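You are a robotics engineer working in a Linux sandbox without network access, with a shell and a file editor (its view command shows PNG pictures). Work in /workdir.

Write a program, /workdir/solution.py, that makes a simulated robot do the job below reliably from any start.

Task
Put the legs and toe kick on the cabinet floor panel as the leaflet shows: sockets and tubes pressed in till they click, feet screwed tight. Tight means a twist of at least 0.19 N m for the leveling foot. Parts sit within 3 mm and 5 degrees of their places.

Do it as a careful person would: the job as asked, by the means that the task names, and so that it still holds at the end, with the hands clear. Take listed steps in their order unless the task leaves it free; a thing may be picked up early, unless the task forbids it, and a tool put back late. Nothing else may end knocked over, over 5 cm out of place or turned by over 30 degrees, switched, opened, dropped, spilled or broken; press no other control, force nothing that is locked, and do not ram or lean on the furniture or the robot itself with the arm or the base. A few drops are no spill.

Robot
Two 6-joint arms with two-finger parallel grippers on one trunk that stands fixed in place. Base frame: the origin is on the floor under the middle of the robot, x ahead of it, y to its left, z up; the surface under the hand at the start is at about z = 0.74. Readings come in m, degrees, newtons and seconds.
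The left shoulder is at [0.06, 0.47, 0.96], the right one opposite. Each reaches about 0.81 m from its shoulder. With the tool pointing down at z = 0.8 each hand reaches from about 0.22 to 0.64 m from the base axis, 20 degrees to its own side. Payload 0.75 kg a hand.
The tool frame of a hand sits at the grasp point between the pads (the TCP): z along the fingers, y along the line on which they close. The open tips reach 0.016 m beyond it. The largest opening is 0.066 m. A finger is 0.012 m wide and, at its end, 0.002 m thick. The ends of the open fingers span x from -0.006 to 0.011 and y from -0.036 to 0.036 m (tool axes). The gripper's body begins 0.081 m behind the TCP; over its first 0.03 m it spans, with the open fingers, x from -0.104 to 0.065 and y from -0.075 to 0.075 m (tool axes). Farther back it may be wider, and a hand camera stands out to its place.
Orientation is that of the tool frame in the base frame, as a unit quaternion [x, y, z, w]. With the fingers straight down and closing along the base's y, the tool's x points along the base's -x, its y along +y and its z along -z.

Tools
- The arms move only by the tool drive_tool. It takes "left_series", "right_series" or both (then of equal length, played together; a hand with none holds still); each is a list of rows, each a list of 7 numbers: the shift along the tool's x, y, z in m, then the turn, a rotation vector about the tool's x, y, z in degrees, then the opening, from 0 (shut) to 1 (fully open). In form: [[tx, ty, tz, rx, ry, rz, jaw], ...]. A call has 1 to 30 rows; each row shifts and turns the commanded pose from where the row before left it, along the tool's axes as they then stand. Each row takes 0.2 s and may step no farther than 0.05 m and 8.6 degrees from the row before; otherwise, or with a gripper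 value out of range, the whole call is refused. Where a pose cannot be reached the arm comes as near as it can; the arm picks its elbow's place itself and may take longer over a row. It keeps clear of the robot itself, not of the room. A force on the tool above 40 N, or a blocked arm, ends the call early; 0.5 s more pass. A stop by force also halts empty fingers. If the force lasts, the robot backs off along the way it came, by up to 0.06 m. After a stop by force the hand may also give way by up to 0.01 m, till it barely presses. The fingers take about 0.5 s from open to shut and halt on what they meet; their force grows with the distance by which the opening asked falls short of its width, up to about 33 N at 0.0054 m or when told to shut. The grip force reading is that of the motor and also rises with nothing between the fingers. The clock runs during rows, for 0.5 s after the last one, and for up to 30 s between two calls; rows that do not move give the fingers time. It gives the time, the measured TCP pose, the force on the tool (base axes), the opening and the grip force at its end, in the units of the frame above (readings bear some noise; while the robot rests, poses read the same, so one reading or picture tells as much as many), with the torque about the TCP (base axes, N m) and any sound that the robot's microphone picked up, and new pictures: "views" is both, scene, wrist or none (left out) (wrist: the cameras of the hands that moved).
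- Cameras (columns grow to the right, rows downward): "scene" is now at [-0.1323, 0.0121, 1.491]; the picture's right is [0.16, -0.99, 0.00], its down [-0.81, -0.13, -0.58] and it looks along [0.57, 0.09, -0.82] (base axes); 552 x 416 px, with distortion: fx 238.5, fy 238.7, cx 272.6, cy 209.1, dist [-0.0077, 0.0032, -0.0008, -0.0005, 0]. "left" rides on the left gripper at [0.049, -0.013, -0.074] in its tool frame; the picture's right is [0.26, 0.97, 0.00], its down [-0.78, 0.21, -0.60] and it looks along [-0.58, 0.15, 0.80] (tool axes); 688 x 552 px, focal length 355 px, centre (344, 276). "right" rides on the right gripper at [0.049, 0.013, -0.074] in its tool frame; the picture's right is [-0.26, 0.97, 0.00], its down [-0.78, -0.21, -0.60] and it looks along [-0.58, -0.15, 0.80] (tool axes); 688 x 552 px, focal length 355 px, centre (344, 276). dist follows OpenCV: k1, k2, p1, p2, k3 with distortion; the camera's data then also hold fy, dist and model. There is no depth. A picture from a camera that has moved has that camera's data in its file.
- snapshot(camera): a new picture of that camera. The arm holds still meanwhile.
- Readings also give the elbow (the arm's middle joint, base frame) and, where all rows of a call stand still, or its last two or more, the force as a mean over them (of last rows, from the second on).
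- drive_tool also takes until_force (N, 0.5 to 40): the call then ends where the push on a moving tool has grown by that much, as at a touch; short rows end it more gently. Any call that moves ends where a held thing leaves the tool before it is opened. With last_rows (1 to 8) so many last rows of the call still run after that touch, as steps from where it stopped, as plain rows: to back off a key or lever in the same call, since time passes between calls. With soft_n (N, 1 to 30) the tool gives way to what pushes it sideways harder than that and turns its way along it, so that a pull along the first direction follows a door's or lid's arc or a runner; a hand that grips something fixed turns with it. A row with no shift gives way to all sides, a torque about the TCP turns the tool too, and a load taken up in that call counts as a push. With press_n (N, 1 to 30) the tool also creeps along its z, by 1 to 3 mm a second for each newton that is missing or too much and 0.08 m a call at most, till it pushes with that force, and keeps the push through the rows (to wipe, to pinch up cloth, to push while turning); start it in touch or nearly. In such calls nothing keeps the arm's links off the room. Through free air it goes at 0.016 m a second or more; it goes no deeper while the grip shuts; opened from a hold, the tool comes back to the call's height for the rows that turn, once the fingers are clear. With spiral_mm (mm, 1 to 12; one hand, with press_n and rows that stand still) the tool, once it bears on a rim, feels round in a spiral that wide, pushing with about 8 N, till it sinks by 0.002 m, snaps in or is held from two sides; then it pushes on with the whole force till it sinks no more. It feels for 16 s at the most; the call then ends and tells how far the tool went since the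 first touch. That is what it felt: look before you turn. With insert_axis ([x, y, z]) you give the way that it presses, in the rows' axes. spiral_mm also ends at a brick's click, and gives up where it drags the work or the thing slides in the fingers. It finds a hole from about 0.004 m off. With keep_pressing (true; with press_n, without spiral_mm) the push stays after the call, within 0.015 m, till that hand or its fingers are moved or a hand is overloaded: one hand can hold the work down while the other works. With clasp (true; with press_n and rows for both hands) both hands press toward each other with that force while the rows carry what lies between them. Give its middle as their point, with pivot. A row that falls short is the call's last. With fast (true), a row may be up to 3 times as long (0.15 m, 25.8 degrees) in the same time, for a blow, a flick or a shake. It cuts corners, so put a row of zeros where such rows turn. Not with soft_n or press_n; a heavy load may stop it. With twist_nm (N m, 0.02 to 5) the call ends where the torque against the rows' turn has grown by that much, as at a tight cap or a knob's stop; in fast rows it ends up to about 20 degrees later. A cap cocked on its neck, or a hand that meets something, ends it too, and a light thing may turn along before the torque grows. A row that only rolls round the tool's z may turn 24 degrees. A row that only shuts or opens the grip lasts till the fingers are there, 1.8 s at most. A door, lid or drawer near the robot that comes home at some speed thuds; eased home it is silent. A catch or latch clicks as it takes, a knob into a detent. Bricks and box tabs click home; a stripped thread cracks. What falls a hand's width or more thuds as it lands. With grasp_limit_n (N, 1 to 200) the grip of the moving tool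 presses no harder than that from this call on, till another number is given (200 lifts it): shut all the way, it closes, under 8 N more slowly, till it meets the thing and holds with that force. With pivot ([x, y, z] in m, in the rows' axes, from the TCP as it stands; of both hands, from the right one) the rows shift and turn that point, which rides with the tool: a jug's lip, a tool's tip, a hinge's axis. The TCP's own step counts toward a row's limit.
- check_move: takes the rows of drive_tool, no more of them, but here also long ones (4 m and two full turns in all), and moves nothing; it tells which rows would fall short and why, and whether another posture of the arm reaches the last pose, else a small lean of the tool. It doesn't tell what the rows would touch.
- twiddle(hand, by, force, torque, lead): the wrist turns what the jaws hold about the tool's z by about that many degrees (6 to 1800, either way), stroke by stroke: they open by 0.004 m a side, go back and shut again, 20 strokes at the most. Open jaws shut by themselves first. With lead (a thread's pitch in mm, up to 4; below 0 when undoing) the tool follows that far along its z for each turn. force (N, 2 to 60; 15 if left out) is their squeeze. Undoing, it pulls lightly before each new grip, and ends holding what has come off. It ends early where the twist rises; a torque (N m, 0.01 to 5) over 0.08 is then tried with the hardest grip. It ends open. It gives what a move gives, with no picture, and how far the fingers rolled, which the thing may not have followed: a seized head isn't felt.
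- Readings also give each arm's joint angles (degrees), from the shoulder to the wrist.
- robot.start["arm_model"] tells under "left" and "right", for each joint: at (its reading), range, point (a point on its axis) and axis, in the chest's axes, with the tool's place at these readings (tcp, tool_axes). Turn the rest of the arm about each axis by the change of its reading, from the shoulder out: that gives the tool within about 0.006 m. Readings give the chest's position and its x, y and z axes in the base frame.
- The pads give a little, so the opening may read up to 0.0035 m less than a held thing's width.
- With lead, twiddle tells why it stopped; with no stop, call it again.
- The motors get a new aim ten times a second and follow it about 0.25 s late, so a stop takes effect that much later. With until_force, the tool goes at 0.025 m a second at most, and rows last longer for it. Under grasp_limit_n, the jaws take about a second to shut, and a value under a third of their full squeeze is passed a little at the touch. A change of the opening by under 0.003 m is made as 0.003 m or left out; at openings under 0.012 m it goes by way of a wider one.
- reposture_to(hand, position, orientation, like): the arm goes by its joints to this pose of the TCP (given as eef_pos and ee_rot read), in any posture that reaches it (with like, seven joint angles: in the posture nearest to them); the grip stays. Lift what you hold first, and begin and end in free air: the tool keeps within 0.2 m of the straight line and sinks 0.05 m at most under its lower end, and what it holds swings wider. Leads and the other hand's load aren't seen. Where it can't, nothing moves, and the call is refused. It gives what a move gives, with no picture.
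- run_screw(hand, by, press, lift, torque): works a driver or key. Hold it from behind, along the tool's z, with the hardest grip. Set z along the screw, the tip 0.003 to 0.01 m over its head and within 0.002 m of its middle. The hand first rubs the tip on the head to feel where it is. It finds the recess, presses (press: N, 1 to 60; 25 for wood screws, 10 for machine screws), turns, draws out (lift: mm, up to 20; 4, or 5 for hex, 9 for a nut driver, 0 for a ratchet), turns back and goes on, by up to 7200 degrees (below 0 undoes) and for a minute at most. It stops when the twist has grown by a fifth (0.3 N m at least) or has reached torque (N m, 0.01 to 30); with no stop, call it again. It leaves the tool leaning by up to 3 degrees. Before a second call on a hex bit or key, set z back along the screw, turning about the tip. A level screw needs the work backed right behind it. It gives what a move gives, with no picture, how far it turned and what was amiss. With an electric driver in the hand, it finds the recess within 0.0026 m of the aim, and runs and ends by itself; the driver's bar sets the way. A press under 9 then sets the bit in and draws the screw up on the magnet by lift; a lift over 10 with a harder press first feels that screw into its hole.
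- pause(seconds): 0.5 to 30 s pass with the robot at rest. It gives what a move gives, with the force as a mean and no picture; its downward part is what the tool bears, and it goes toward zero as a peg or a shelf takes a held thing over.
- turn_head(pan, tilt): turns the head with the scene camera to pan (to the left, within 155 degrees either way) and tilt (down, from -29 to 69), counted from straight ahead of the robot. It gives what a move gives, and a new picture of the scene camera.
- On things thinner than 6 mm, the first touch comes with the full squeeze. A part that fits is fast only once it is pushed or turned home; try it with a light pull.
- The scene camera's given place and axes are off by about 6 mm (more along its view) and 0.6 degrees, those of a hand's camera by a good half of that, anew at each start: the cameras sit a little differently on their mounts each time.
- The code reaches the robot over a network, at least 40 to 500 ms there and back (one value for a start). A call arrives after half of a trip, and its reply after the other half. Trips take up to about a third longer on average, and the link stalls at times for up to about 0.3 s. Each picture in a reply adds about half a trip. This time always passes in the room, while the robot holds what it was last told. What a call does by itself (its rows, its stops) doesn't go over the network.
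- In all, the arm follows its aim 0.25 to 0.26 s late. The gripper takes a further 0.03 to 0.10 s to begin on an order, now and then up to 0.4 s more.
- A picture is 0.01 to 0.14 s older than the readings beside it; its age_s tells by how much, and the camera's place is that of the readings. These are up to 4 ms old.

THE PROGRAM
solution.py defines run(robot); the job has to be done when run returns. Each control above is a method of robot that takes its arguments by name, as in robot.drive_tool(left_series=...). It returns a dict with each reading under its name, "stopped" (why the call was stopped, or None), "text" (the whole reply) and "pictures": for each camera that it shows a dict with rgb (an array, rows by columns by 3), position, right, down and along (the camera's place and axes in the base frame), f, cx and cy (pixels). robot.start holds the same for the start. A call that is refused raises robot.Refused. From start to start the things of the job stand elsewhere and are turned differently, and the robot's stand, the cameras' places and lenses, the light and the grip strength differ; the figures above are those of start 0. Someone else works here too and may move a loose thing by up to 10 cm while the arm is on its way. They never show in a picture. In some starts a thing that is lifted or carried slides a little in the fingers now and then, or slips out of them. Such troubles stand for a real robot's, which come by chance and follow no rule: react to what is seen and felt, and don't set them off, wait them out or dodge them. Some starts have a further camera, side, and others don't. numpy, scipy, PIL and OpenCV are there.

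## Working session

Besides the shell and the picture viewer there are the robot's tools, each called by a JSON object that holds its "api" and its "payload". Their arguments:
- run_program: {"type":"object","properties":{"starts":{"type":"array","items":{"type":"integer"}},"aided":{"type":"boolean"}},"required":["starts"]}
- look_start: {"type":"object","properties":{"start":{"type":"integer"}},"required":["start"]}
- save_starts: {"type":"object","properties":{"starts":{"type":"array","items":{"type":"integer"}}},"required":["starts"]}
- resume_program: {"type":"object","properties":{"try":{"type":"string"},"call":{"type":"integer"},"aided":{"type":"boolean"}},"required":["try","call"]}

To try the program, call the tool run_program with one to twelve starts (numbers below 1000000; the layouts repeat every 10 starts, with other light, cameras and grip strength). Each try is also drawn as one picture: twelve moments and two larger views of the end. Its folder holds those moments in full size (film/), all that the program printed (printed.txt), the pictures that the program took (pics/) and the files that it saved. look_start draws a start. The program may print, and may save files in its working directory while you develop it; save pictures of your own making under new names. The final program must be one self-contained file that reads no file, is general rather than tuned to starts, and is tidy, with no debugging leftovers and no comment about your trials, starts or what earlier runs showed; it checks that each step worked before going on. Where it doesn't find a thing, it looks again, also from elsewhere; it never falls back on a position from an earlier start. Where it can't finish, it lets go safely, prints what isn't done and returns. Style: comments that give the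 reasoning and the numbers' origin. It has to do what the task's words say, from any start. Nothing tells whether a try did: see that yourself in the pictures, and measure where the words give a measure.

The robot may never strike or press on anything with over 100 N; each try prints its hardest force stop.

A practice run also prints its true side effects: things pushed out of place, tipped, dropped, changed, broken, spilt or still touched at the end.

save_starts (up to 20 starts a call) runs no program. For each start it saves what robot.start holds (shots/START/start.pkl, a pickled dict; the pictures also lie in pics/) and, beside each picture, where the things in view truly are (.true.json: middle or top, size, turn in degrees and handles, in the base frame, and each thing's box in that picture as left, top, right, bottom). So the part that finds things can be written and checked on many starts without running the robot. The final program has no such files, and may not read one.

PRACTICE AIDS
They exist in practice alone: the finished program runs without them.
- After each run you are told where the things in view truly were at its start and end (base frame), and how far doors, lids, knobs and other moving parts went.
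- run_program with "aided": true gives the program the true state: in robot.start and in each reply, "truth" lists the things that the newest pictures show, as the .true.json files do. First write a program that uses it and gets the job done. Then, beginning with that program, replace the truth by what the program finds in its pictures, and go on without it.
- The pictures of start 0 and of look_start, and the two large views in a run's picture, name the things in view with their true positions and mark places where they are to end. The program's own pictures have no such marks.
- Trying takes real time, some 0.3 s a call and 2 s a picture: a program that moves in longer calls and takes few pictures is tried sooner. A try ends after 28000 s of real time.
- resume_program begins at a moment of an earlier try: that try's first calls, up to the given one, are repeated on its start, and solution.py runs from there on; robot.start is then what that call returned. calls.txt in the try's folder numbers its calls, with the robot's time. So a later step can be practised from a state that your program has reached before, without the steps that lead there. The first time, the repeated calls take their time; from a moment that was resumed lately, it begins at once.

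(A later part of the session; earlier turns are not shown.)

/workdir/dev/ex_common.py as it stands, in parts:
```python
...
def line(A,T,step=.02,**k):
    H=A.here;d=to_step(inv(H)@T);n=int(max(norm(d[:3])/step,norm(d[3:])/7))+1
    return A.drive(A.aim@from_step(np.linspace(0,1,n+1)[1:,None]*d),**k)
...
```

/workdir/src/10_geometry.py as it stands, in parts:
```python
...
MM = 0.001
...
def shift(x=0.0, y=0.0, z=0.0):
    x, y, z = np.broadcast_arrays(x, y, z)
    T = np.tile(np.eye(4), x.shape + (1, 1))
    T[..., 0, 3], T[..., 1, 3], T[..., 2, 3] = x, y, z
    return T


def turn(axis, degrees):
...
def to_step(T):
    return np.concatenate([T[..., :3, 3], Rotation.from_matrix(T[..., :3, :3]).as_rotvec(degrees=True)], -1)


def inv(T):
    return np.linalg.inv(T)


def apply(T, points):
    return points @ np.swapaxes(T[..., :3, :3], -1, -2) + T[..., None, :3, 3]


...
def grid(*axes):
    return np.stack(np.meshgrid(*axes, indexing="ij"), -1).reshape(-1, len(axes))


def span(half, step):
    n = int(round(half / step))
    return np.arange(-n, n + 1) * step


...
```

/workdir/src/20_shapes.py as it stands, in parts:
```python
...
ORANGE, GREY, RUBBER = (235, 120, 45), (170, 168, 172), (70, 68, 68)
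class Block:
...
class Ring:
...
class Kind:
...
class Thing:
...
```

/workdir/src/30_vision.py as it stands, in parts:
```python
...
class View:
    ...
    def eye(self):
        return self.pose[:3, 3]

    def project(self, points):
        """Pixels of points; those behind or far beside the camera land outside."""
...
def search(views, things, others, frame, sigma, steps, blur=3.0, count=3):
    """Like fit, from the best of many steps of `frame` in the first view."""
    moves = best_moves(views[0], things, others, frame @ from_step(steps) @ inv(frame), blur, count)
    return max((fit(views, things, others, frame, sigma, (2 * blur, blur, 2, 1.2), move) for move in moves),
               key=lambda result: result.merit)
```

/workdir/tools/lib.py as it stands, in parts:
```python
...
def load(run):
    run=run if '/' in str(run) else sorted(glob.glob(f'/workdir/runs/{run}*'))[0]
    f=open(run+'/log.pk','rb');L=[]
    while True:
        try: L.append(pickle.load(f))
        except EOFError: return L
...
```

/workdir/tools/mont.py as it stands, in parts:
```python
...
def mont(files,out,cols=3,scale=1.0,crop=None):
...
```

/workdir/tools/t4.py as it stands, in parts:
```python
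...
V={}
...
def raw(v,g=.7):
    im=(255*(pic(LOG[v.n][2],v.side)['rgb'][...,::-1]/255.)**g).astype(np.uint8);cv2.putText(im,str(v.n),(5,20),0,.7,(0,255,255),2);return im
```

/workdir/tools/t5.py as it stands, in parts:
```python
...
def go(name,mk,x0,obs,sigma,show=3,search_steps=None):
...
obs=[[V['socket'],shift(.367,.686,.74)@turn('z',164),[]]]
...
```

```bash
cd /workdir && cat dev/wrap.py dev/ex_common.py tools/ex.sh tools/lib.py tools/mont.py tools/t4.py tools/t7.py dev/ex1.py
```

```text
# ---- dev wrapper: logs every call ----
import pickle as _pk, traceback as _tb, time as _time
np.set_printoptions(precision=4,suppress=True,linewidth=200)
_OUT=open('out.txt','w')
def P(*a): print(f'[{_N[0]}]',*a,file=_OUT,flush=True)
_N=[0]
class _Logged:
    def __init__(s,robot):
        s._r=robot;s.start=robot.start;s.Refused=robot.Refused;s._f=open('log.pk','wb');s._put('start',{},robot.start)
    def _put(s,name,k,r):
        r=dict(r);r['pictures']={c:dict(p,rgb=cv2.imencode('.png',p['rgb'],[cv2.IMWRITE_PNG_COMPRESSION,1])[1]) for c,p in r.get('pictures',{}).items()}
        _pk.dump((name,k,r),s._f);s._f.flush()
    def __getattr__(s,name):
        def f(**k):
            _N[0]+=1
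            try: r=getattr(s._r,name)(**k)
            except s.Refused as e:
                _N[0]-=1;P('REFUSED',name,e);raise
            s._put(name,k,r);return r
        return f
_run=run
def run(robot):
    try: _run(_Logged(robot))
    except Exception: P(_tb.format_exc());print('CRASH',_tb.format_exc()[-600:])

PARK=np.array([0,-20,110,0,80,0.])
def lowest(A,q):
    T=A.tool(q);pts=np.array([[0,.036,.016],[0,-.036,.016],*[[x,y,-.081] for x in(-.104,.065) for y in(-.075,.075)],[0,0,-.2]])
    return apply(T,pts)[...,2].min(-1)
def goto(A,q,safe=.87,**k):
    q0=A.solve(A.aim)
    for lift in(0,.03,.06,.1,.15,.2):
        def up(q):
            for pull in (0,.02,.05,.1):
                T=A.links(q)[2];d=unit((T[:3,3]-A.shoulder)*[1,1,0])*pull;r=A.solve(shift(-d[0],-d[1],lift)@T)
                if A.slack(r)>0: return r
            return q
        a,b=up(q0),up(q)
        if lowest(A,np.linspace(a,b,20)).min()>safe: break
    return A.follow([a,b,q] if lift else [q],rest=2,**k)
rng=np.random.default_rng(0)
def aim_at(A,target,dist,elev,az,floor=.80,spread=12,up=None):
    n=4000;el=elev+rng.normal(0,spread/2,n);a=az+rng.normal(0,spread,n);roll=rng.uniform(-180,180,n)
    ray=unit(np.array([0,0,.03])-A.camera()[:3,3]+[0.012,0,0]);F=np.eye(4);F[:3,:3]=Rotation.align_vectors([ray],[UP])[0].as_matrix();F[:3,3]=A.camera()[:3,3]
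    T=shift(*target)@turn('z',a)@turn('y',90+el)@shift(z=-dist)@turn('z',roll)@inv(F)
    q=A.joints(T);cost=((el-elev)*2)**2+(a-az)**2*np.cos(np.radians(elev))**2+.01*np.abs(q[:,5])**2+.02*q[:,3]**2
    cost[(A.slack(q)<5)|~(lowest(A,q)>floor)]=np.inf
    return q[np.argmin(cost)] if np.isfinite(cost).any() else None
def calib(A,panel,n=7):
    S=[];base=heading(panel.middle-A.shoulder)
    for k,(el,az,d) in enumerate([(75,0,.3),(50,0,.33),(55,45,.33),(85,90,.3),(55,-45,.33),(65,-80,.3),(40,10,.36),(60,80,.3),(45,-30,.4),(45,30,.4)]):
        q=aim_at(A,panel.middle,d,el,base+az,.88,20)
        if q is None: continue
        goto(A,q);v=A.look();a=span(8,1);steps=np.c_[np.zeros((len(a)**2*7,3)),grid(a,a,span(7.5,2.5))]
        f=search([v],[panel],[],v.pose,[.015]*3+[5]*3,steps,4,4)
        if f.share>.55: S.append((dict(A.link.readings),inv(f.move)@v.pose));res=A.calibrate(S)
        if len(S)>=n: break
    P(A.side,'calib',len(S),res.round(1),A.errors[:6].round(1),A.errors[15:18]*1000)
def settle(A,T,tol=.0007,n=5):
    for i in range(n):
        e=T@inv(A.here);d=to_step(inv(A.here)@T)
        if norm(d[:3])<tol and norm(d[3:])<.5: break
        A.drive(np.array([A.aim@from_step(d*.9)]),rest=2)
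    return to_step(inv(at(T))@A.here@inv(T)@at(T))*[1000,1000,1000,1,1,1]
def line(A,T,step=.02,**k):
    H=A.here;d=to_step(inv(H)@T);n=int(max(norm(d[:3])/step,norm(d[3:])/7))+1
    return A.drive(A.aim@from_step(np.linspace(0,1,n+1)[1:,None]*d),**k)
def extra(r):
    return (r['stopped'],r['text'].split('head pan')[1].split(']',1)[1].strip(),{k:v for k,v in r.items() if not any(w in k for w in('left','right','chest','head','text','truth','pictures','stopped','time'))})
def truth(link,name,near):
    T=[t for t in link.readings['truth'] if name in t['name']]
    return min(T,key=lambda t:norm(np.array(t['centre'][:2])-near[:2]))
#!/bin/bash
cd /workdir; cat src/[0-8]*.py dev/ex_common.py "$1" dev/wrap.py > solution.py; python3 -m py_compile solution.py
import glob,pickle,sys,time
sys.path.insert(0,'/workdir/tools')
for _f in sorted(glob.glob('/workdir/src/[0-8]*.py')): exec(compile(open(_f).read(),_f,'exec'))
from mont import mont
np.set_printoptions(precision=4,suppress=True,linewidth=200)
def draw(view,things,others=(),zoom=1,box=None,spacing=3):
    im=np.clip(view.rgb[...,::-1],0,255).astype(np.uint8).copy()
    im=(255*(im/255.)**.75).astype(np.uint8)
    im[view.hidden]=im[view.hidden]*.8+[40,0,0]
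    e=expected_edges(view,things,others,spacing) if things else None
    if box=='auto':
        u=view.project(e.points);c=(u.min(0)+u.max(0))/2;r=np.ptp(u,axis=0).max()/2+12;box=[int(max(0,c[0]-r)),int(max(0,c[1]-r)),int(c[0]+r),int(c[1]+r)];zoom=zoom/(2*r)
    box=box or [0,0,im.shape[1],im.shape[0]]
    im=cv2.resize(im[box[1]:box[3],box[0]:box[2]],None,fx=zoom,fy=zoom,interpolation=cv2.INTER_CUBIC)
    if e is not None:
      g=find_edges(view,e,1.2)
      for u,k in zip(view.project(e.points),g):
        cv2.circle(im,tuple(((u-box[:2]+.5)*zoom*16-8).astype(int)),16 if zoom>1.5 else 10,(0,255,0) if abs(k)<.8 else (0,0,255),-1,cv2.LINE_AA,4)
    return im
def dims(make,x0,obs,sigma,iters=6,free=None,scales=(3,2,1.5,1.2,1.2,1.2)):
    """obs: list of [views, pose, others]; fits dims x (mm) and the poses jointly"""
    x=np.array(x0,float);n=len(x)
    for it in range(iters):
        A=np.eye(n)*.05;b=np.zeros(n);sc=scales[min(it,len(scales)-1)];tot=[0,0];K=make(x);Ks=[make(x+np.eye(n)[k]*1e-3) for k in range(n)]
        for o in obs:
            th=Thing(K,o[1]);f=fit(o[0],[th],o[2],at(th.pose),sigma,(sc,));o[1]=f.move@o[1];th=Thing(K,o[1]);Js=[];gs=[];tot[0]+=f.found;tot[1]+=f.sought
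            for v in o[0]:
                e=expected_edges(v,[th],o[2]);g=find_edges(v,e,sc);ok=~np.isnan(g)
                if not ok.any(): continue
                eye=apply(inv(th.pose),v.eye[None])[0];step=3*norm(th.middle-v.eye)/v.focal[0]
                allp=lambda K:apply(th.pose,np.concatenate([p for s in K.solids for p,a in s.edges(eye,step)]))
                P0=allp(K)
                from scipy.spatial import cKDTree
                idx=cKDTree(P0).query(e.points)[1];u=v.project(e.points);cols=[]
                for Kk in Ks:
                    P=allp(Kk);cols.append(np.sum((v.project(P[idx])-u)*e.normals,1)/1e-3 if len(P)==len(P0) else np.zeros(len(u)))
                for k in range(6):
                    d=np.eye(6)[k]*sigma[k]*1e-3;cols.append(np.sum((v.project(apply(at(th.pose)@from_step(d)@inv(at(th.pose)),e.points))-u)*e.normals,1)/1e-3)
                Js.append(np.stack(cols,1)[ok]);gs.append(g[ok])
            J=np.concatenate(Js);g=np.concatenate(gs);w=(1+(g/sc)**2)**-2
            H=J.T@(J*w[:,None]);H[n:,n:]+=np.eye(6);r=J.T@(g*w);S=H[:n,n:]@inv(H[n:,n:])
            A+=H[:n,:n]-S@H[n:,:n];b+=r[:n]-S@r[n:]
        x+=np.linalg.solve(A,b)
    print('dims',x.round(2),'sd',np.sqrt(np.diag(inv(A))).round(2),'share %.2f'%(tot[0]/tot[1]));return x
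def load(run):
    run=run if '/' in str(run) else sorted(glob.glob(f'/workdir/runs/{run}*'))[0]
    f=open(run+'/log.pk','rb');L=[]
    while True:
        try: L.append(pickle.load(f))
        except EOFError: return L
def pic(r,c): return dict(r['pictures'][c],rgb=cv2.imdecode(r['pictures'][c]['rgb'],1))
import sys,cv2,numpy as np
def mont(files,out,cols=3,scale=1.0,crop=None):
    ims=[]
    for f in files:
        im=cv2.imread(f) if isinstance(f,str) else f
        if crop: im=im[crop[1]:crop[3],crop[0]:crop[2]]
        im=cv2.resize(im,None,fx=scale,fy=scale,interpolation=cv2.INTER_CUBIC if scale>1 else cv2.INTER_AREA)
        if isinstance(f,str): cv2.putText(im,f[-28:],(3,14),0,0.45,(0,255,255),1)
        ims.append(im)
    h=max(i.shape[0] for i in ims);w=max(i.shape[1] for i in ims)
    rows=(len(ims)+cols-1)//cols
    M=np.zeros((rows*h,cols*w,3),np.uint8)
    for k,i in enumerate(ims): M[k//cols*h:k//cols*h+i.shape[0],k%cols*w:k%cols*w+i.shape[1]]=i
    cv2.imwrite(out,M)
if __name__=='__main__':
    mont(sys.argv[4:],sys.argv[1],int(sys.argv[2]),float(sys.argv[3]))
exec(open('tools/lib.py').read())
LOG=load('005');SH,eL,eR=pickle.load(open('runs/005_start4/shots.pk','rb'))
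V={}
for tag,side,n,T,HL,HR,gL,gR in SH:
    v=View(pic(LOG[n][2],side),T);v.n=n;v.H={'left':HL,'right':HR};v.gap={'left':gL,'right':gR};v.side=side;V.setdefault(tag,[]).append(v)
def raw(v,g=.7):
    im=(255*(pic(LOG[v.n][2],v.side)['rgb'][...,::-1]/255.)**g).astype(np.uint8);cv2.putText(im,str(v.n),(5,20),0,.7,(0,255,255),2);return im
exec(open('tools/t5.py').read().split('FLAT=')[0].replace("    for o in obs: print('   ',to_step(o[1]))\n","    print('   ',to_step(obs[0][1]))\n"))
clip=lambda x:Kind('c',[Ring(x[0],(0,x[2]),ORANGE,bore=x[1]),Block((20,x[3]),(-x[5],x[5]),(0,x[6]),ORANGE),Block((x[3],x[4]),(-x[7],x[7]),(0,x[8]),ORANGE)])
K=clip([44,33,12,33,37,8,8,8,34]);obs=[]
for v in V['clip']+V['socket']+V['leaflet']+V['fingers'][:1]+V['heldsocket0']:
  for c,yaw in(((.476,.654),-71),((.584,.487),70)):
    P=shift(*c,.74)@turn('z',yaw+90)@shift(x=-.0075);th=Thing(K,P)
    u=v.project(th.middle)
    if not v.shows(u,40) or norm(th.middle-v.eye)>.3: continue
    f=search([v],[th],[],P,[.003,.003,.002,.5,.5,3],np.c_[grid(span(.008,.001),span(.008,.001)),np.zeros((289,4))],2,3)
    print(v.n,c,round(f.share,2))
    if f.share>.3: obs.append([[v],f.move@P,[]])
go('clip',clip,[44,33,12,33,37,8,8,8,34],obs,[.003,.003,.002,.5,.5,3],5)
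mont(ims,'v/a.png',5,1)
mont([raw(v) for v in V['fingers'][::2]],'v/b.png',3,1)
def run(robot):
    link=Link(robot);L,R=Arm('left',link),Arm('right',link);shots=[]
    panel=Thing(PANEL,shift(.419,.224,.758)@turn('z',-1))
    goto(R,PARK);calib(L,panel)
    v=L.look();f=fit([v],[panel],[],panel.pose,[.003,.003,.001,.1,.1,2]);panel=panel.moved(f.move)
    def shot(A,tag):
        v=A.look();shots.append((tag,A.side,_N[0],v.pose,L.here,R.here,L.gap,R.gap));_pk.dump((shots,L.errors,R.errors),open('shots.pk','wb'))
    def tour(A,tag,target,views,floor=.79):
        for d,el,az in views:
            q=aim_at(A,np.array(target),d,el,az,floor)
            if q is None: P('no view',tag,el,az);continue
            goto(A,q);shot(A,tag)
    goto(L,L.joints(shift(.38,.22,.80)@turn('y',25)@DOWN))
    for o in(.066,.05,.035,.02,0): L.grip(o);shot(L,'fingers')
    L.grip(.066)
    tour(L,'socket',(.367,.686,.76),[(.13,80,35),(.13,45,35),(.14,28,10),(.14,40,-20),(.15,25,60)])
    tour(L,'clip',(.476,.654,.755),[(.13,80,35),(.13,45,35),(.16,32,10),(.13,45,-30),(.13,45,90)],.80)
    tour(L,'board',(.65,.31,.795),[(.14,25,0),(.15,50,-10),(.16,40,-50),(.2,65,-20),(.3,35,-20),(.14,12,0)],.785)
    tour(L,'leaflet',(.76,.5,.93),[(.2,20,0)],.85);tour(L,'leaflet',(.75,.45,.82),[(.2,20,0)],.82);tour(L,'leaflet',(.76,.6,.93),[(.2,20,0)],.85)
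    goto(L,PARK);calib(R,panel)
    tour(R,'tube',(.391,-.293,.755),[(.14,80,30),(.14,35,5),(.14,50,90),(.14,50,-60)])
    tour(R,'tube2',(.317,-.077,.755),[(.14,80,30),(.14,35,90),(.14,50,0)])
    tour(R,'foot',(.574,-.244,.76),[(.13,80,25),(.14,45,25),(.16,25,0),(.2,18,0)],.785)
    goto(R,PARK)
    for yaw in(0,-90,90,180-45):
        T=shift(.36,.08,.93)@turn('z',yaw-50)@DOWN;goto(L,L.joints(T))
        tour(R,'hand',T[:3,3]+[0,0,.05],[(.33,5,75)],.82)
        if yaw==0:
            tour(R,'hand',T[:3,3]+[0,0,.1],[(.4,20,60)],.82);L.grip(0);shot(R,'hand');L.grip(.066)
        goto(R,PARK)
    for A,B,tag,T in((L,R,'heldsocket',shift(.294,.499,.780)@turn('z',-7)@DOWN),(R,L,'heldfoot',shift(.438,-.028,.775)@turn('z',45)@DOWN)):
        goto(B,PARK);goto(A,A.joints(shift(z=.05)@T));settle(A,shift(z=.05)@T);line(A,T);P(tag,settle(A,T));shot(A,tag+'0')
        r=A.grip(0);P(A.gap,extra(r));shot(A,tag+'1');line(A,shift(z=.08)@T);P(A.gap)
        s=1 if A is L else -1
        H=shift(.33,.05*s,.93)@turn('z',-50*s)@DOWN;goto(A,A.joints(H));shot(A,tag+'2')
        tour(B,tag,H[:3,3]-[0,0,.015],[(.19,0,75*s),(.2,-15,75*s),(.19,10,50*s)],.80);goto(B,PARK)
        goto(A,A.joints(shift(z=.05)@T));settle(A,shift(z=.05)@T);line(A,T);A.grip(.066);line(A,shift(z=.08)@T)
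```

```bash
cd /workdir && cat tools/t5.py && python3 - <<'E'
exec(open('tools/t4.py').read())
mont([raw(v) for v in V['clip']][:6],'v/a.png',3,0.8)
mont([raw(v) for v in V['fingers'][::2]]+[raw(v) for v in V['leaflet']],'v/b.png',3,0.8)
print({k:len(v) for k,v in V.items()})
E
```

```text
exec(open('tools/t4.py').read())
ims=[]
def go(name,mk,x0,obs,sigma,show=3,search_steps=None):
    print(name,end=' ')
    for o in obs:
        f=fit(o[0],[Thing(mk(np.array(x0,float)),o[1])],[],at(o[1]),np.array(sigma),(8,5,3));o[1]=f.move@o[1]
    x=dims(mk,x0,obs,np.array(sigma),8,scales=(5,4,3,2,1.5,1.2))
    for o in obs: print('   ',to_step(o[1]))
    k=0
    for o in obs:
        for v in o[0]:
            if k<show: ims.append(draw(v,[Thing(mk(x),o[1])],zoom=380,box='auto'));k+=1
FLAT=[.003,.003,.0005,.1,.1,3]
sock=lambda x:Kind('s',[Block((-x[0]/2,x[0]/2),(-x[0]/2,x[0]/2),(x[1],x[2]),BLACK),Ring(x[3],(x[2],x[4]),BLACK,bore=x[5])]+[Ring(x[6],(0,x[1]),BLACK,centre=p) for p in PEGS])
obs=[[V['socket'],shift(.367,.686,.74)@turn('z',164),[]]]
go('socket',sock,[56,9,14,41,39,33,8.5],obs,FLAT,5)
tube=lambda x:Kind('t',[Ring(x[0],(0,60),BLACK),Ring(x[0],(60,x[1]),BLACK,bore=x[2])])
go('tube',tube,[32,85,27],[[V['tube'],shift(.391,-.293,.756)@turn('z',-84-90)@turn('y',90)@shift(z=-.0425),[]]],[.003,.003,.0005,.3,.3,3],2)
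foot=lambda x:Kind('f',[Ring(x[0],(x[1],x[2]),GREY),Ring(x[3],(0,x[1]),(120,120,122)),Ring(x[4],(x[2],x[2]+.02),RUBBER,bore=x[5])])
go('foot',foot,[50,20,34,26,42,36],[[V['foot'][:2],shift(.574,-.244,.74),[]],[[V['tube'][1],V['tube'][0]],shift(.375,-.191,.74),[]]],FLAT,3)
mont(ims,'v/a.png',5,1)
{'fingers': 5, 'socket': 5, 'clip': 1, 'board': 6, 'leaflet': 3, 'tube': 3, 'tube2': 1, 'foot': 4, 'hand': 6, 'heldsocket0': 1, 'heldsocket1': 1, 'heldsocket2': 1, 'heldsocket': 3, 'heldfoot0': 1, 'heldfoot1': 1, 'heldfoot2': 1, 'heldfoot': 3}
```

View /workdir/v/a.png

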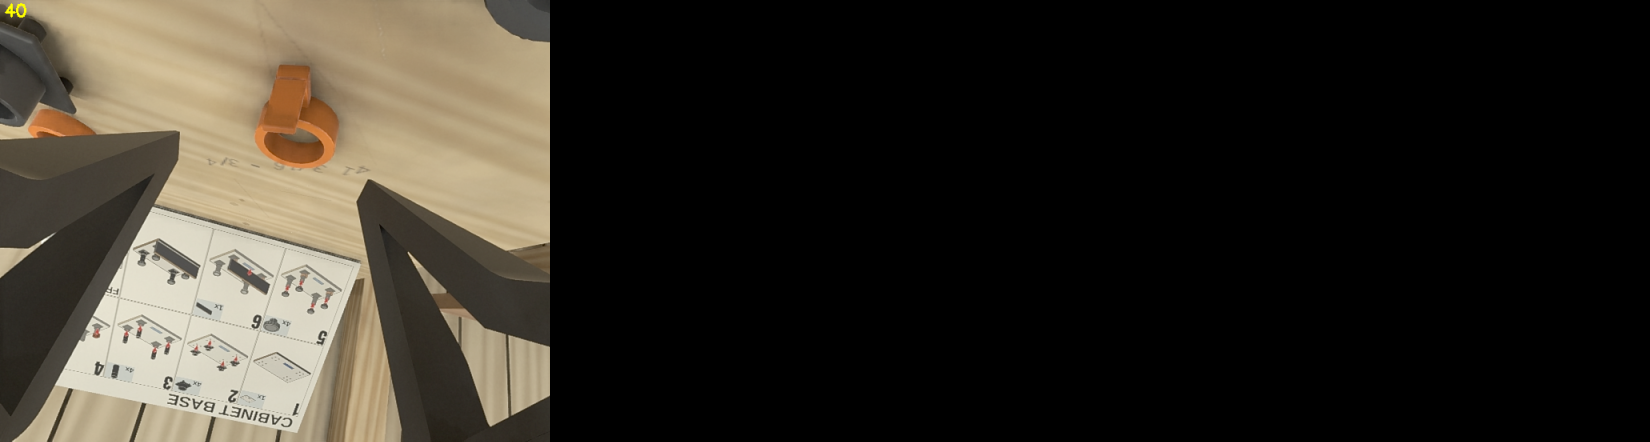

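View /workdir/v/b.png

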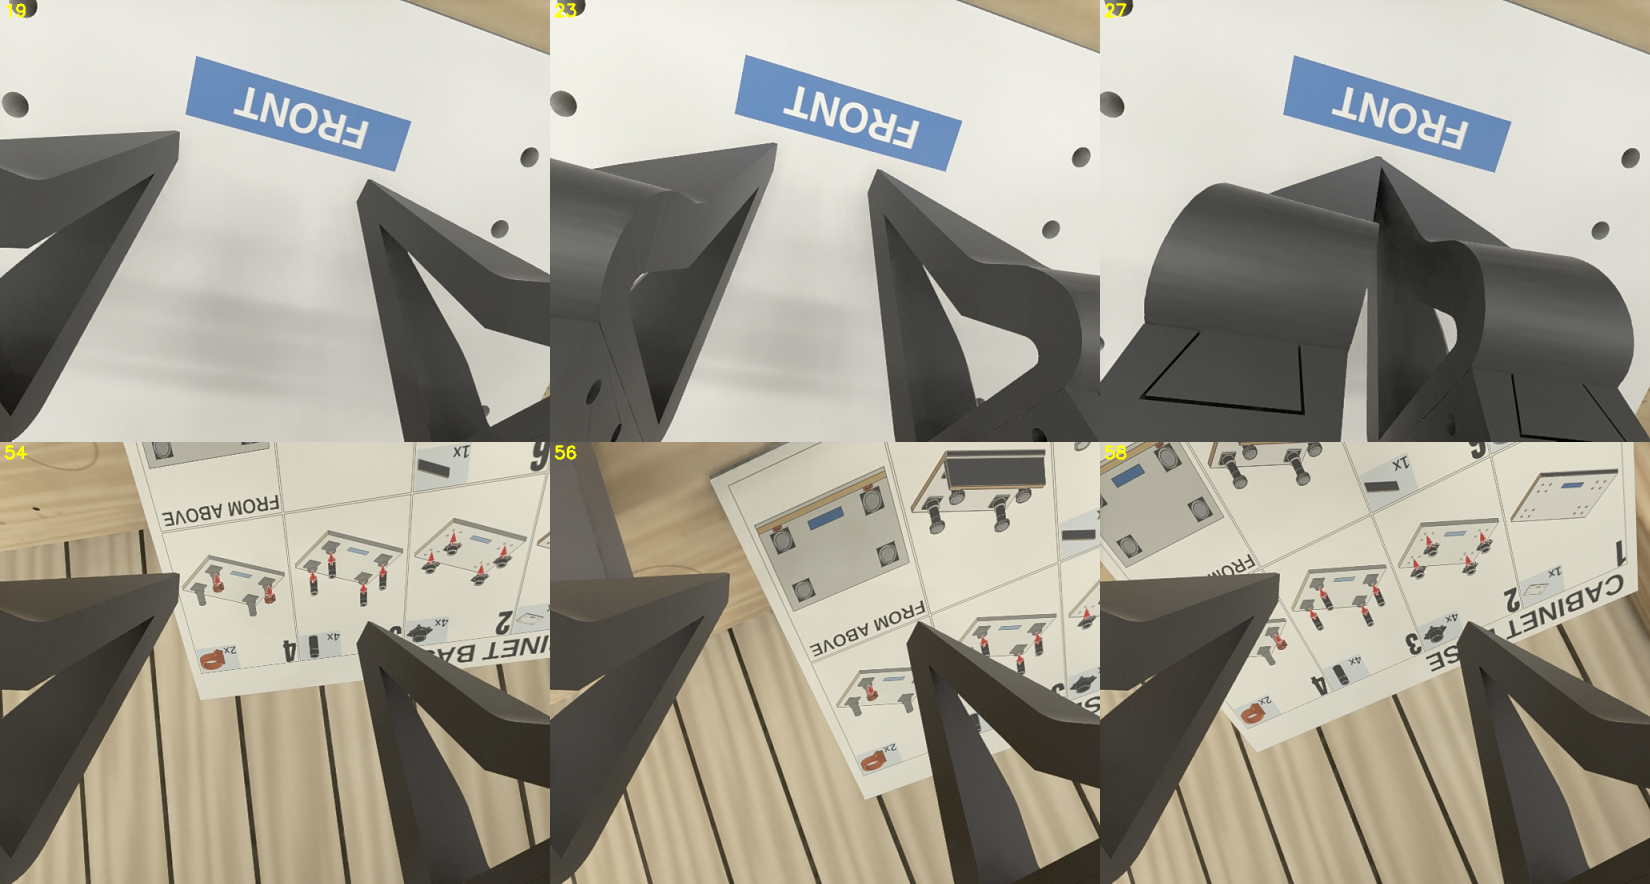

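```bash
cd /workdir && sed -i 's/turn(.z.,yaw+90)/turn("z",yaw-90)/; /v\/b.png/d' tools/t7.py && python3 tools/t7.py && python3 - <<'E'
import json,glob
for f in glob.glob('/workdir/shots/4/pics/*scene*.true.json'):
    for t in json.load(open(f)):
        if 'clip' in str(t): print(t)
E
```

```text
40 (0.476, 0.654) 0.52
40 (0.584, 0.487) 0.21
30 (0.476, 0.654) 0.51
32 (0.476, 0.654) 0.42
34 (0.476, 0.654) 0.63
36 (0.476, 0.654) 0.57
38 (0.476, 0.654) 0.21
125 (0.476, 0.654) 0.05
clip dims [42.78 32.48 15.22 35.67 36.9   7.4   6.78  7.46 37.64] sd [0.28 0.23 0.12 0.72 0.27 0.21 0.41 0.16 0.29] share 0.68
    [   0.4795    0.6569    0.7427    0.8381   -0.1067 -161.7697]
```

View /workdir/v/a.png

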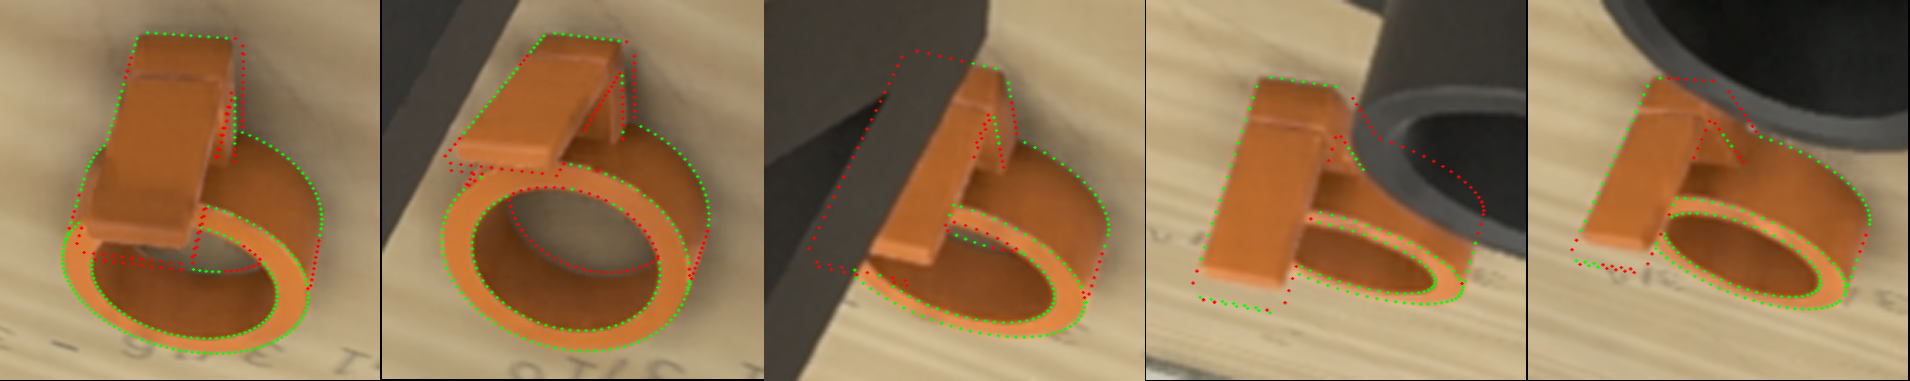

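```bash
cd /workdir && ls shots/4 shots/4/pics; python3 -c "
import json,glob
f=sorted(glob.glob('shots/4/**/*.true.json',recursive=True));print(f)
d=json.load(open(f[-1]));print(str(d)[:1500])"
```

```text
shots/4:
pics
start.pkl

shots/4/pics:
000_left.json
000_left.png
000_left.true.json
000_right.json
000_right.png
000_right.true.json
000_scene.json
000_scene.png
000_scene.true.json
['shots/4/pics/000_left.true.json', 'shots/4/pics/000_right.true.json', 'shots/4/pics/000_scene.true.json']
{'time_s': 0.0, 'things': [{'name': 'cabinet floor panel', 'centre': [0.419, 0.224, 0.749], 'size': [0.38, 0.26, 0.018], 'yaw': -91.0, 'tilt': 0, 'foot_top_z': [0.74, 0.758], 'box': [177, 208, 294, 282]}, {'name': 'toe kick clip', 'centre': [0.584, 0.487, 0.757], 'size': [0.044, 0.059, 0.034], 'yaw': 70.0, 'tilt': 0, 'foot_top_z': [0.74, 0.774], 'box': [184, 194, 197, 209]}, {'name': 'toe kick clip', 'centre': [0.476, 0.654, 0.757], 'size': [0.044, 0.059, 0.034], 'yaw': -71.0, 'tilt': 0, 'foot_top_z': [0.74, 0.774], 'box': [137, 209, 149, 222]}, {'name': 'toe kick board', 'centre': [0.659, 0.174, 0.789], 'size': [0.38, 0.025, 0.098], 'yaw': 88.0, 'tilt': 0, 'foot_top_z': [0.74, 0.838], 'box': [220, 177, 309, 207]}, {'name': 'leg socket', 'centre': [0.294, 0.499, 0.759], 'size': [0.056, 0.056, 0.039], 'yaw': 173.0, 'tilt': 0, 'foot_top_z': [0.74, 0.779], 'box': [144, 248, 167, 266]}, {'name': 'leg tube', 'centre': [0.317, -0.077, 0.755], 'size': [0.032, 0.031, 0.085], 'yaw': 1.0, 'tilt': 90, 'foot_top_z': [0.74, 0.771], 'box': [305, 270, 332, 283]}, {'name': 'leveling foot', 'centre': [0.438, -0.028, 0.757], 'size': [0.052, 0.051, 0.034], 'yaw': 90.0, 'tilt': 0, 'foot_top_z': [0.74, 0.774], 'box': [300, 236, 314, 250]}, {'name': 'leg socket', 'centre': [0.385, 0.468, 0.759], 'size':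 [0.056, 0.056, 0.039], 'yaw': 170.0, 'tilt': 0, 'foot_top_z': [0.74, 0.779], 'box': [164, 230, 185, 247]}, {'name': 'leg tube', 'centre': [0.567, -0.157, 0.755], 'size': [0.032, 0.031, 0.085], 'yaw
```

```bash
cd /workdir && cat > tools/t7.py <<'E'
exec(open('tools/t5.py').read().split('FLAT=')[0].replace("    for o in obs: print('   ',to_step(o[1]))\n","    print('   ',to_step(obs[0][1]))\n").replace("(8,5,3)","(3,2)").replace("scales=(5,4,3,2,1.5,1.2)","scales=(2,2,1.5,1.2)"))
clip=lambda x:Kind('c',[Ring(x[0],(0,x[2]),ORANGE,bore=x[1]),Block((20,x[3]),(-x[5],x[5]),(0,x[6]),ORANGE),Block((x[3],x[4]),(-x[7],x[7]),(0,x[8]),ORANGE)])
x0=[43,33,14,33.5,37,7.5,7,7.5,33.8]
K=clip(x0);obs=[]
for v in [v for v in V['clip']+V['socket'] if v.n in (40,30,34,36)]:
    P=shift(.4795,.6569,.7427)@turn('z',-161.7);th=Thing(K,P)
    f=search([v],[th],[],P,[.003,.003,.003,1,1,3],np.c_[grid(span(.004,.001),span(.004,.001)),np.zeros((81,4))],2,3)
    print(v.n,round(f.share,2))
    obs.append([[v],f.move@P,[]])
go('clip',clip,x0,obs,[.003,.003,.003,1,1,3],4)
mont(ims,'v/a.png',4,1.2)
E
python3 tools/t7.py
```

```text
40 0.56
30 0.59
34 0.6
36 0.66
clip dims [42.42 32.23 15.09 32.87 36.6   7.33  7.18  7.63 32.47] sd [0.35 0.28 0.15 0.36 0.33 0.22 0.43 0.12 0.28] share 0.74
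    [   0.4784    0.6568    0.7435    0.8475   -0.2189 -162.2347]
```

View /workdir/v/a.png

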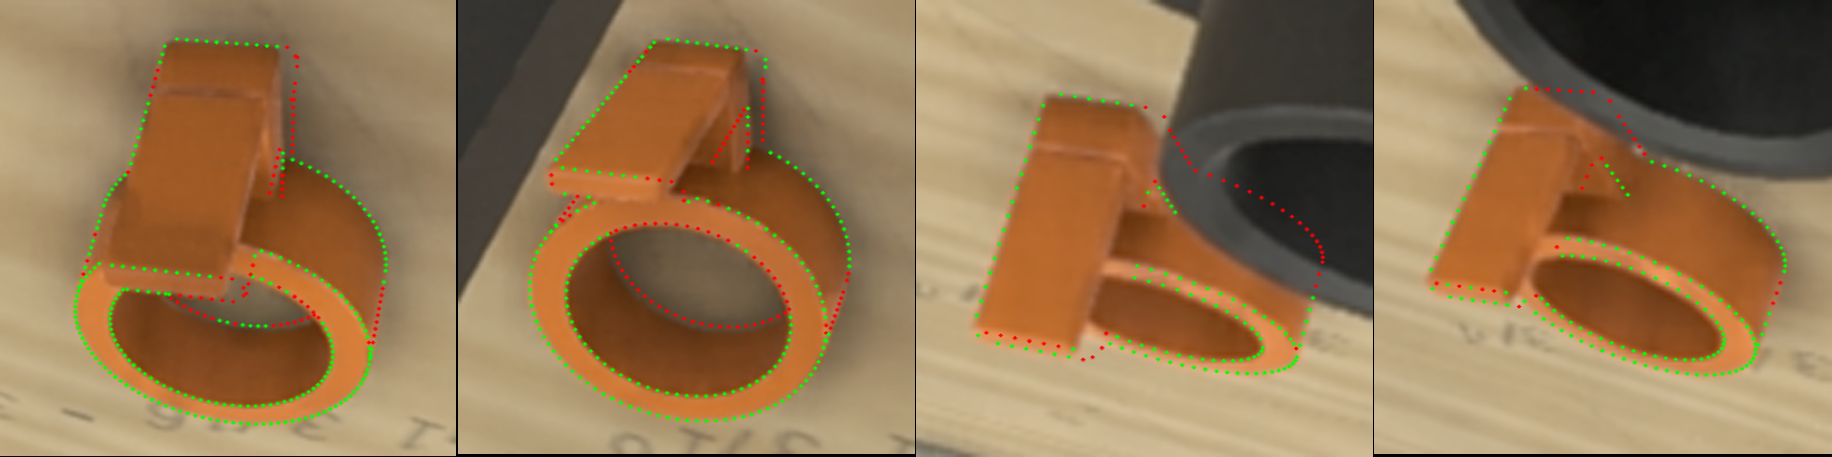

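```bash
cd /workdir
cat > tools/lay.py <<'E'
import json,glob,cv2,numpy as np,sys
sys.path.insert(0,'tools');from mont import mont
ims=[]
for s in range(10):
    T={}
    for st in (s,s+10):
      for f in glob.glob(f'shots/{st}/pics/*.true.json'):
        for t in json.load(open(f))['things']:
            if not any(k[0]==t['name'] and np.hypot(k[1]-t['centre'][0],k[2]-t['centre'][1])<.02 for k in T): T[(t['name'],*t['centre'][:2])]=t
    S=380;im=np.full((330,620,3),255,np.uint8);px=lambda x,y:(int(380-y*S),int(350-x*S))
    for y in(.47,-.47):
        cv2.circle(im,px(.06,y),int(.585*S),(0,180,0),1);cv2.circle(im,px(.06,y),int(.74*S),(200,200,200),1);cv2.circle(im,px(.06,y),4,0,-1)
    d=[]
    for t in T.values():
        c=np.array(t['centre'][:2]);a=np.radians(t['yaw']);R=np.array([[np.cos(a),-np.sin(a)],[np.sin(a),np.cos(a)]]);sx,sy=t['size'][:2]
        if 'tube' in t['name']: sx,sy=.032,.085
        col={'clip':(0,120,255),'sock':(0,0,0),'tube':(200,0,0),'foot':(130,130,130),'boar':(0,0,200),'pane':(0,150,150)}.get(t['name'].split()[-1][:4],(200,0,200))
        cv2.polylines(im,[np.array([px(*(c+R@[i*sx/2,j*sy/2])) for i,j in((1,1),(1,-1),(-1,-1),(-1,1))])],True,col,1,cv2.LINE_AA)
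        if 'tube' in t['name']: cv2.circle(im,px(*(c+R@[0,.035])),3,col,-1)
        if 'panel' in t['name']:
            for lx,ly in((-66,-135),(-66,135),(82,-135),(82,135)):
                p=c+R@[-ly/1000,lx/1000];cv2.circle(im,px(*p),6,col,1);d.append((round(np.hypot(*(p-[.06,.47])),3),round(np.hypot(*(p-[.06,-.47])),3)))
    print(s,len(T),[tuple(map(float,x)) for x in d])
    cv2.putText(im,str(s),(5,25),0,.8,0,2);ims.append(im)
mont(ims,'v/a.png',3,1)
E
python3 tools/lay.py
```

```text
0 16 [(0.424, 0.641), (0.242, 0.892), (0.518, 0.717), (0.383, 0.948)]
1 16 [(0.503, 0.613), (0.328, 0.859), (0.603, 0.697), (0.467, 0.921)]
2 16 [(0.549, 0.55), (0.356, 0.797), (0.643, 0.636), (0.488, 0.858)]
3 16 [(0.467, 0.629), (0.302, 0.881), (0.57, 0.705), (0.444, 0.936)]
4 16 [(0.478, 0.631), (0.315, 0.881), (0.582, 0.709), (0.457, 0.939)]
5 16 [(0.587, 0.528), (0.38, 0.766), (0.674, 0.624), (0.505, 0.835)]
6 16 [(0.541, 0.569), (0.348, 0.812), (0.634, 0.658), (0.48, 0.876)]
7 16 [(0.503, 0.613), (0.328, 0.859), (0.603, 0.697), (0.467, 0.921)]
8 16 [(0.491, 0.552), (0.288, 0.808), (0.578, 0.623), (0.42, 0.858)]
9 16 [(0.339, 0.732), (0.23, 0.991), (0.452, 0.794), (0.378, 1.037)]
```

View /workdir/v/a.png

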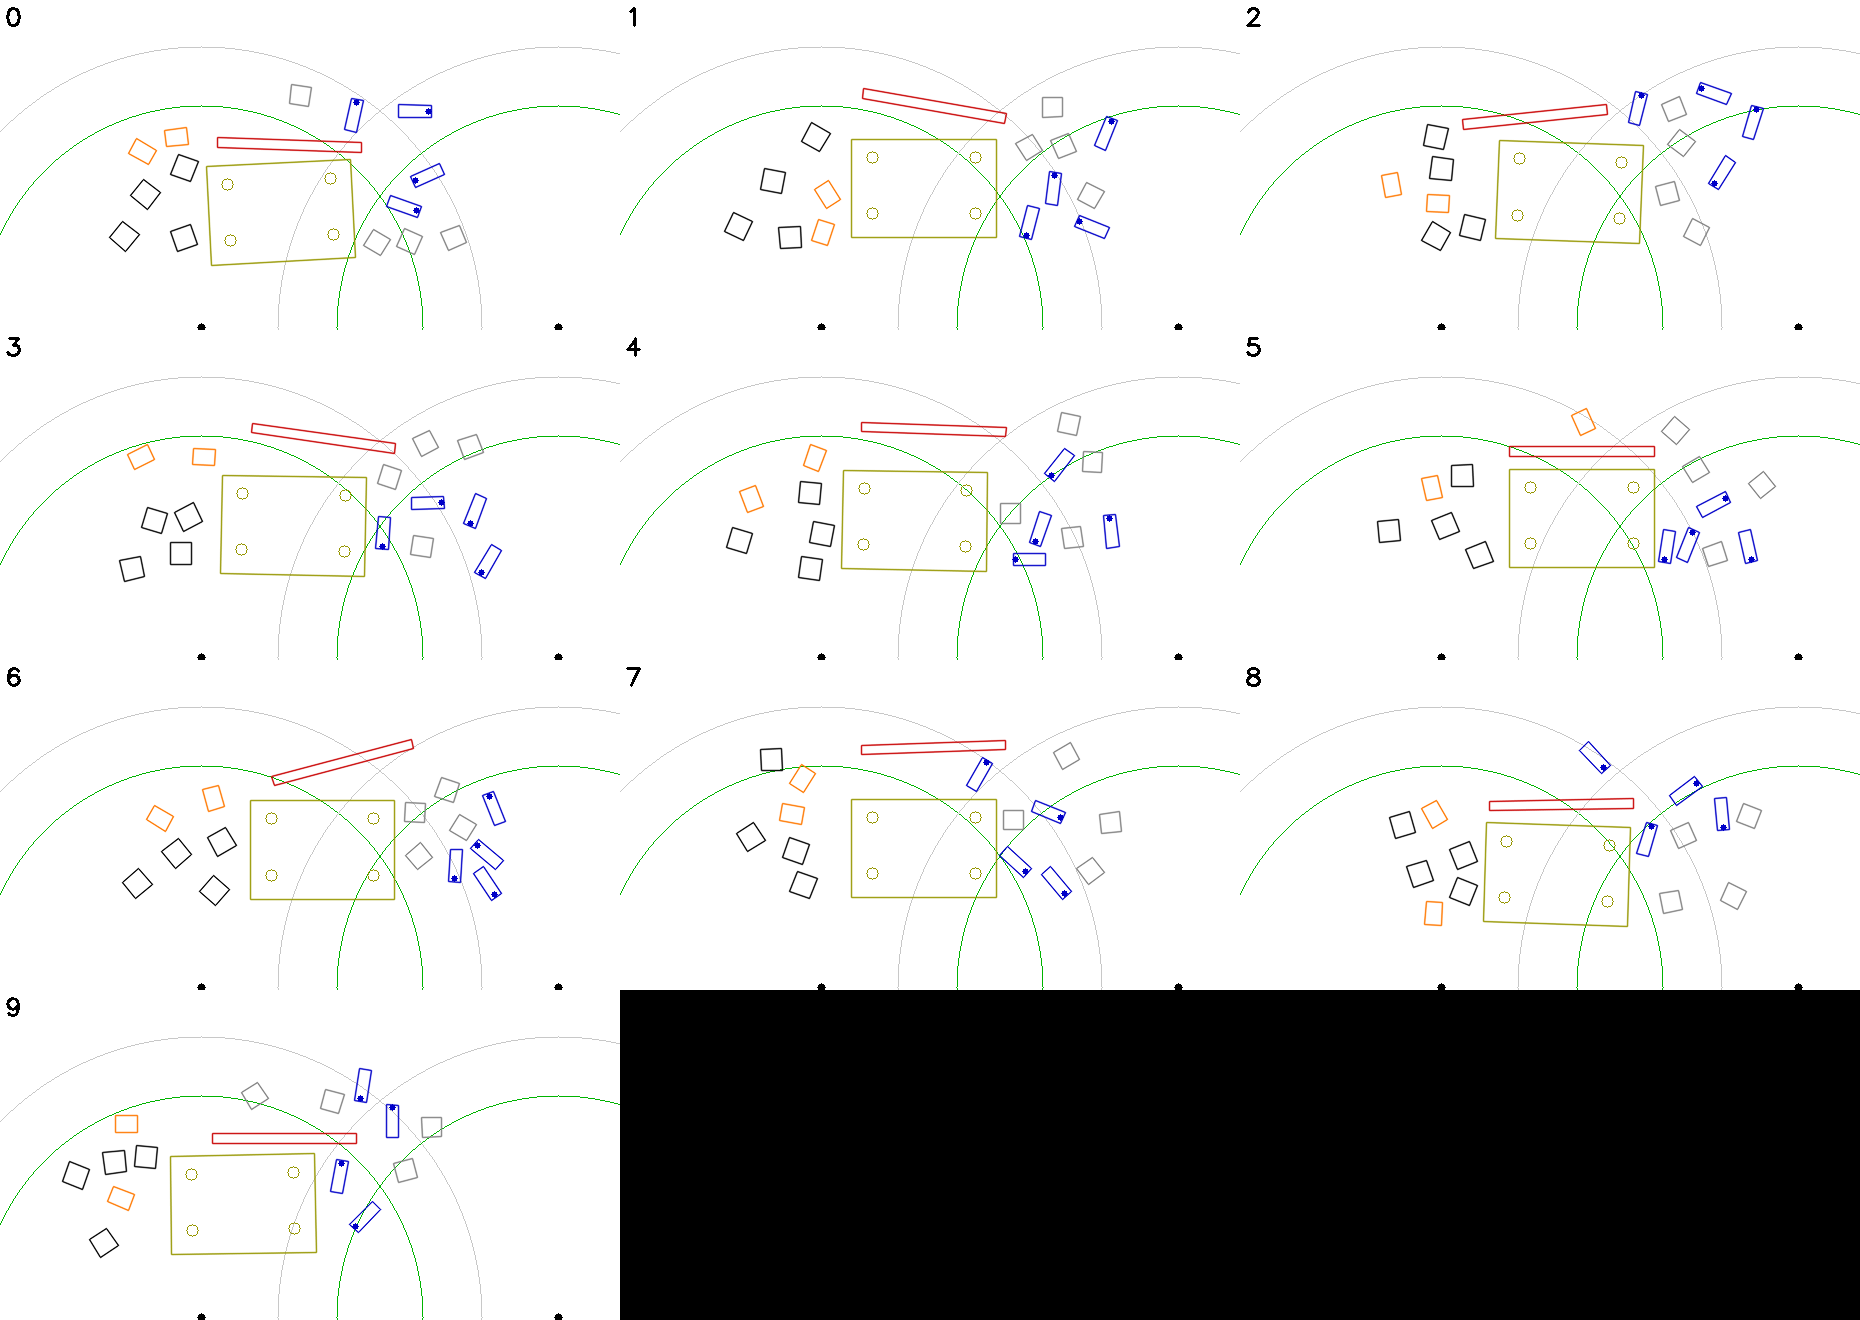

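```bash
cd /workdir && cat > tools/t8.py <<'E'
exec(open('tools/t4.py').read())
ims=[]
for v in V['hand']:
    im=raw(v,.5);H=v.H['left']
    def L(a,b,c):
        u=v.project(apply(H,np.array([a,b])*MM));cv2.line(im,tuple((u[0]*16).astype(int)),tuple((u[1]*16).astype(int)),c,1,cv2.LINE_AA,4)
    L((0,0,0),(30,0,0),(0,0,255));L((0,0,0),(0,33,0),(0,255,0));L((0,0,16),(0,0,-200),(255,0,0))
    u=v.project(apply(H,np.array([[0,0,-.08]])))[0].astype(int);r=190
    im=cv2.copyMakeBorder(im,200,200,200,200,0);ims.append(im[u[1]+200-r:u[1]+200+r,u[0]+200-r:u[0]+200+r])
    print(v.n,apply(inv(H),v.eye[None]).round(3),v.gap)
mont(ims,'v/a.png',3,1.6)
E
python3 tools/t8.py
```

```text
93 [[-0.2   -0.259 -0.087]] {'left': 0.0659, 'right': 0.0659}
95 [[-0.135 -0.349 -0.227]] {'left': 0.0659, 'right': 0.0659}
97 [[-0.133 -0.349 -0.227]] {'left': 0.0, 'right': 0.0659}
102 [[-0.261  0.194 -0.092]] {'left': 0.0659, 'right': 0.0659}
106 [[ 0.255 -0.202 -0.085]] {'left': 0.0659, 'right': 0.0659}
110 [[ 0.323  0.033 -0.088]] {'left': 0.0659, 'right': 0.0659}
```

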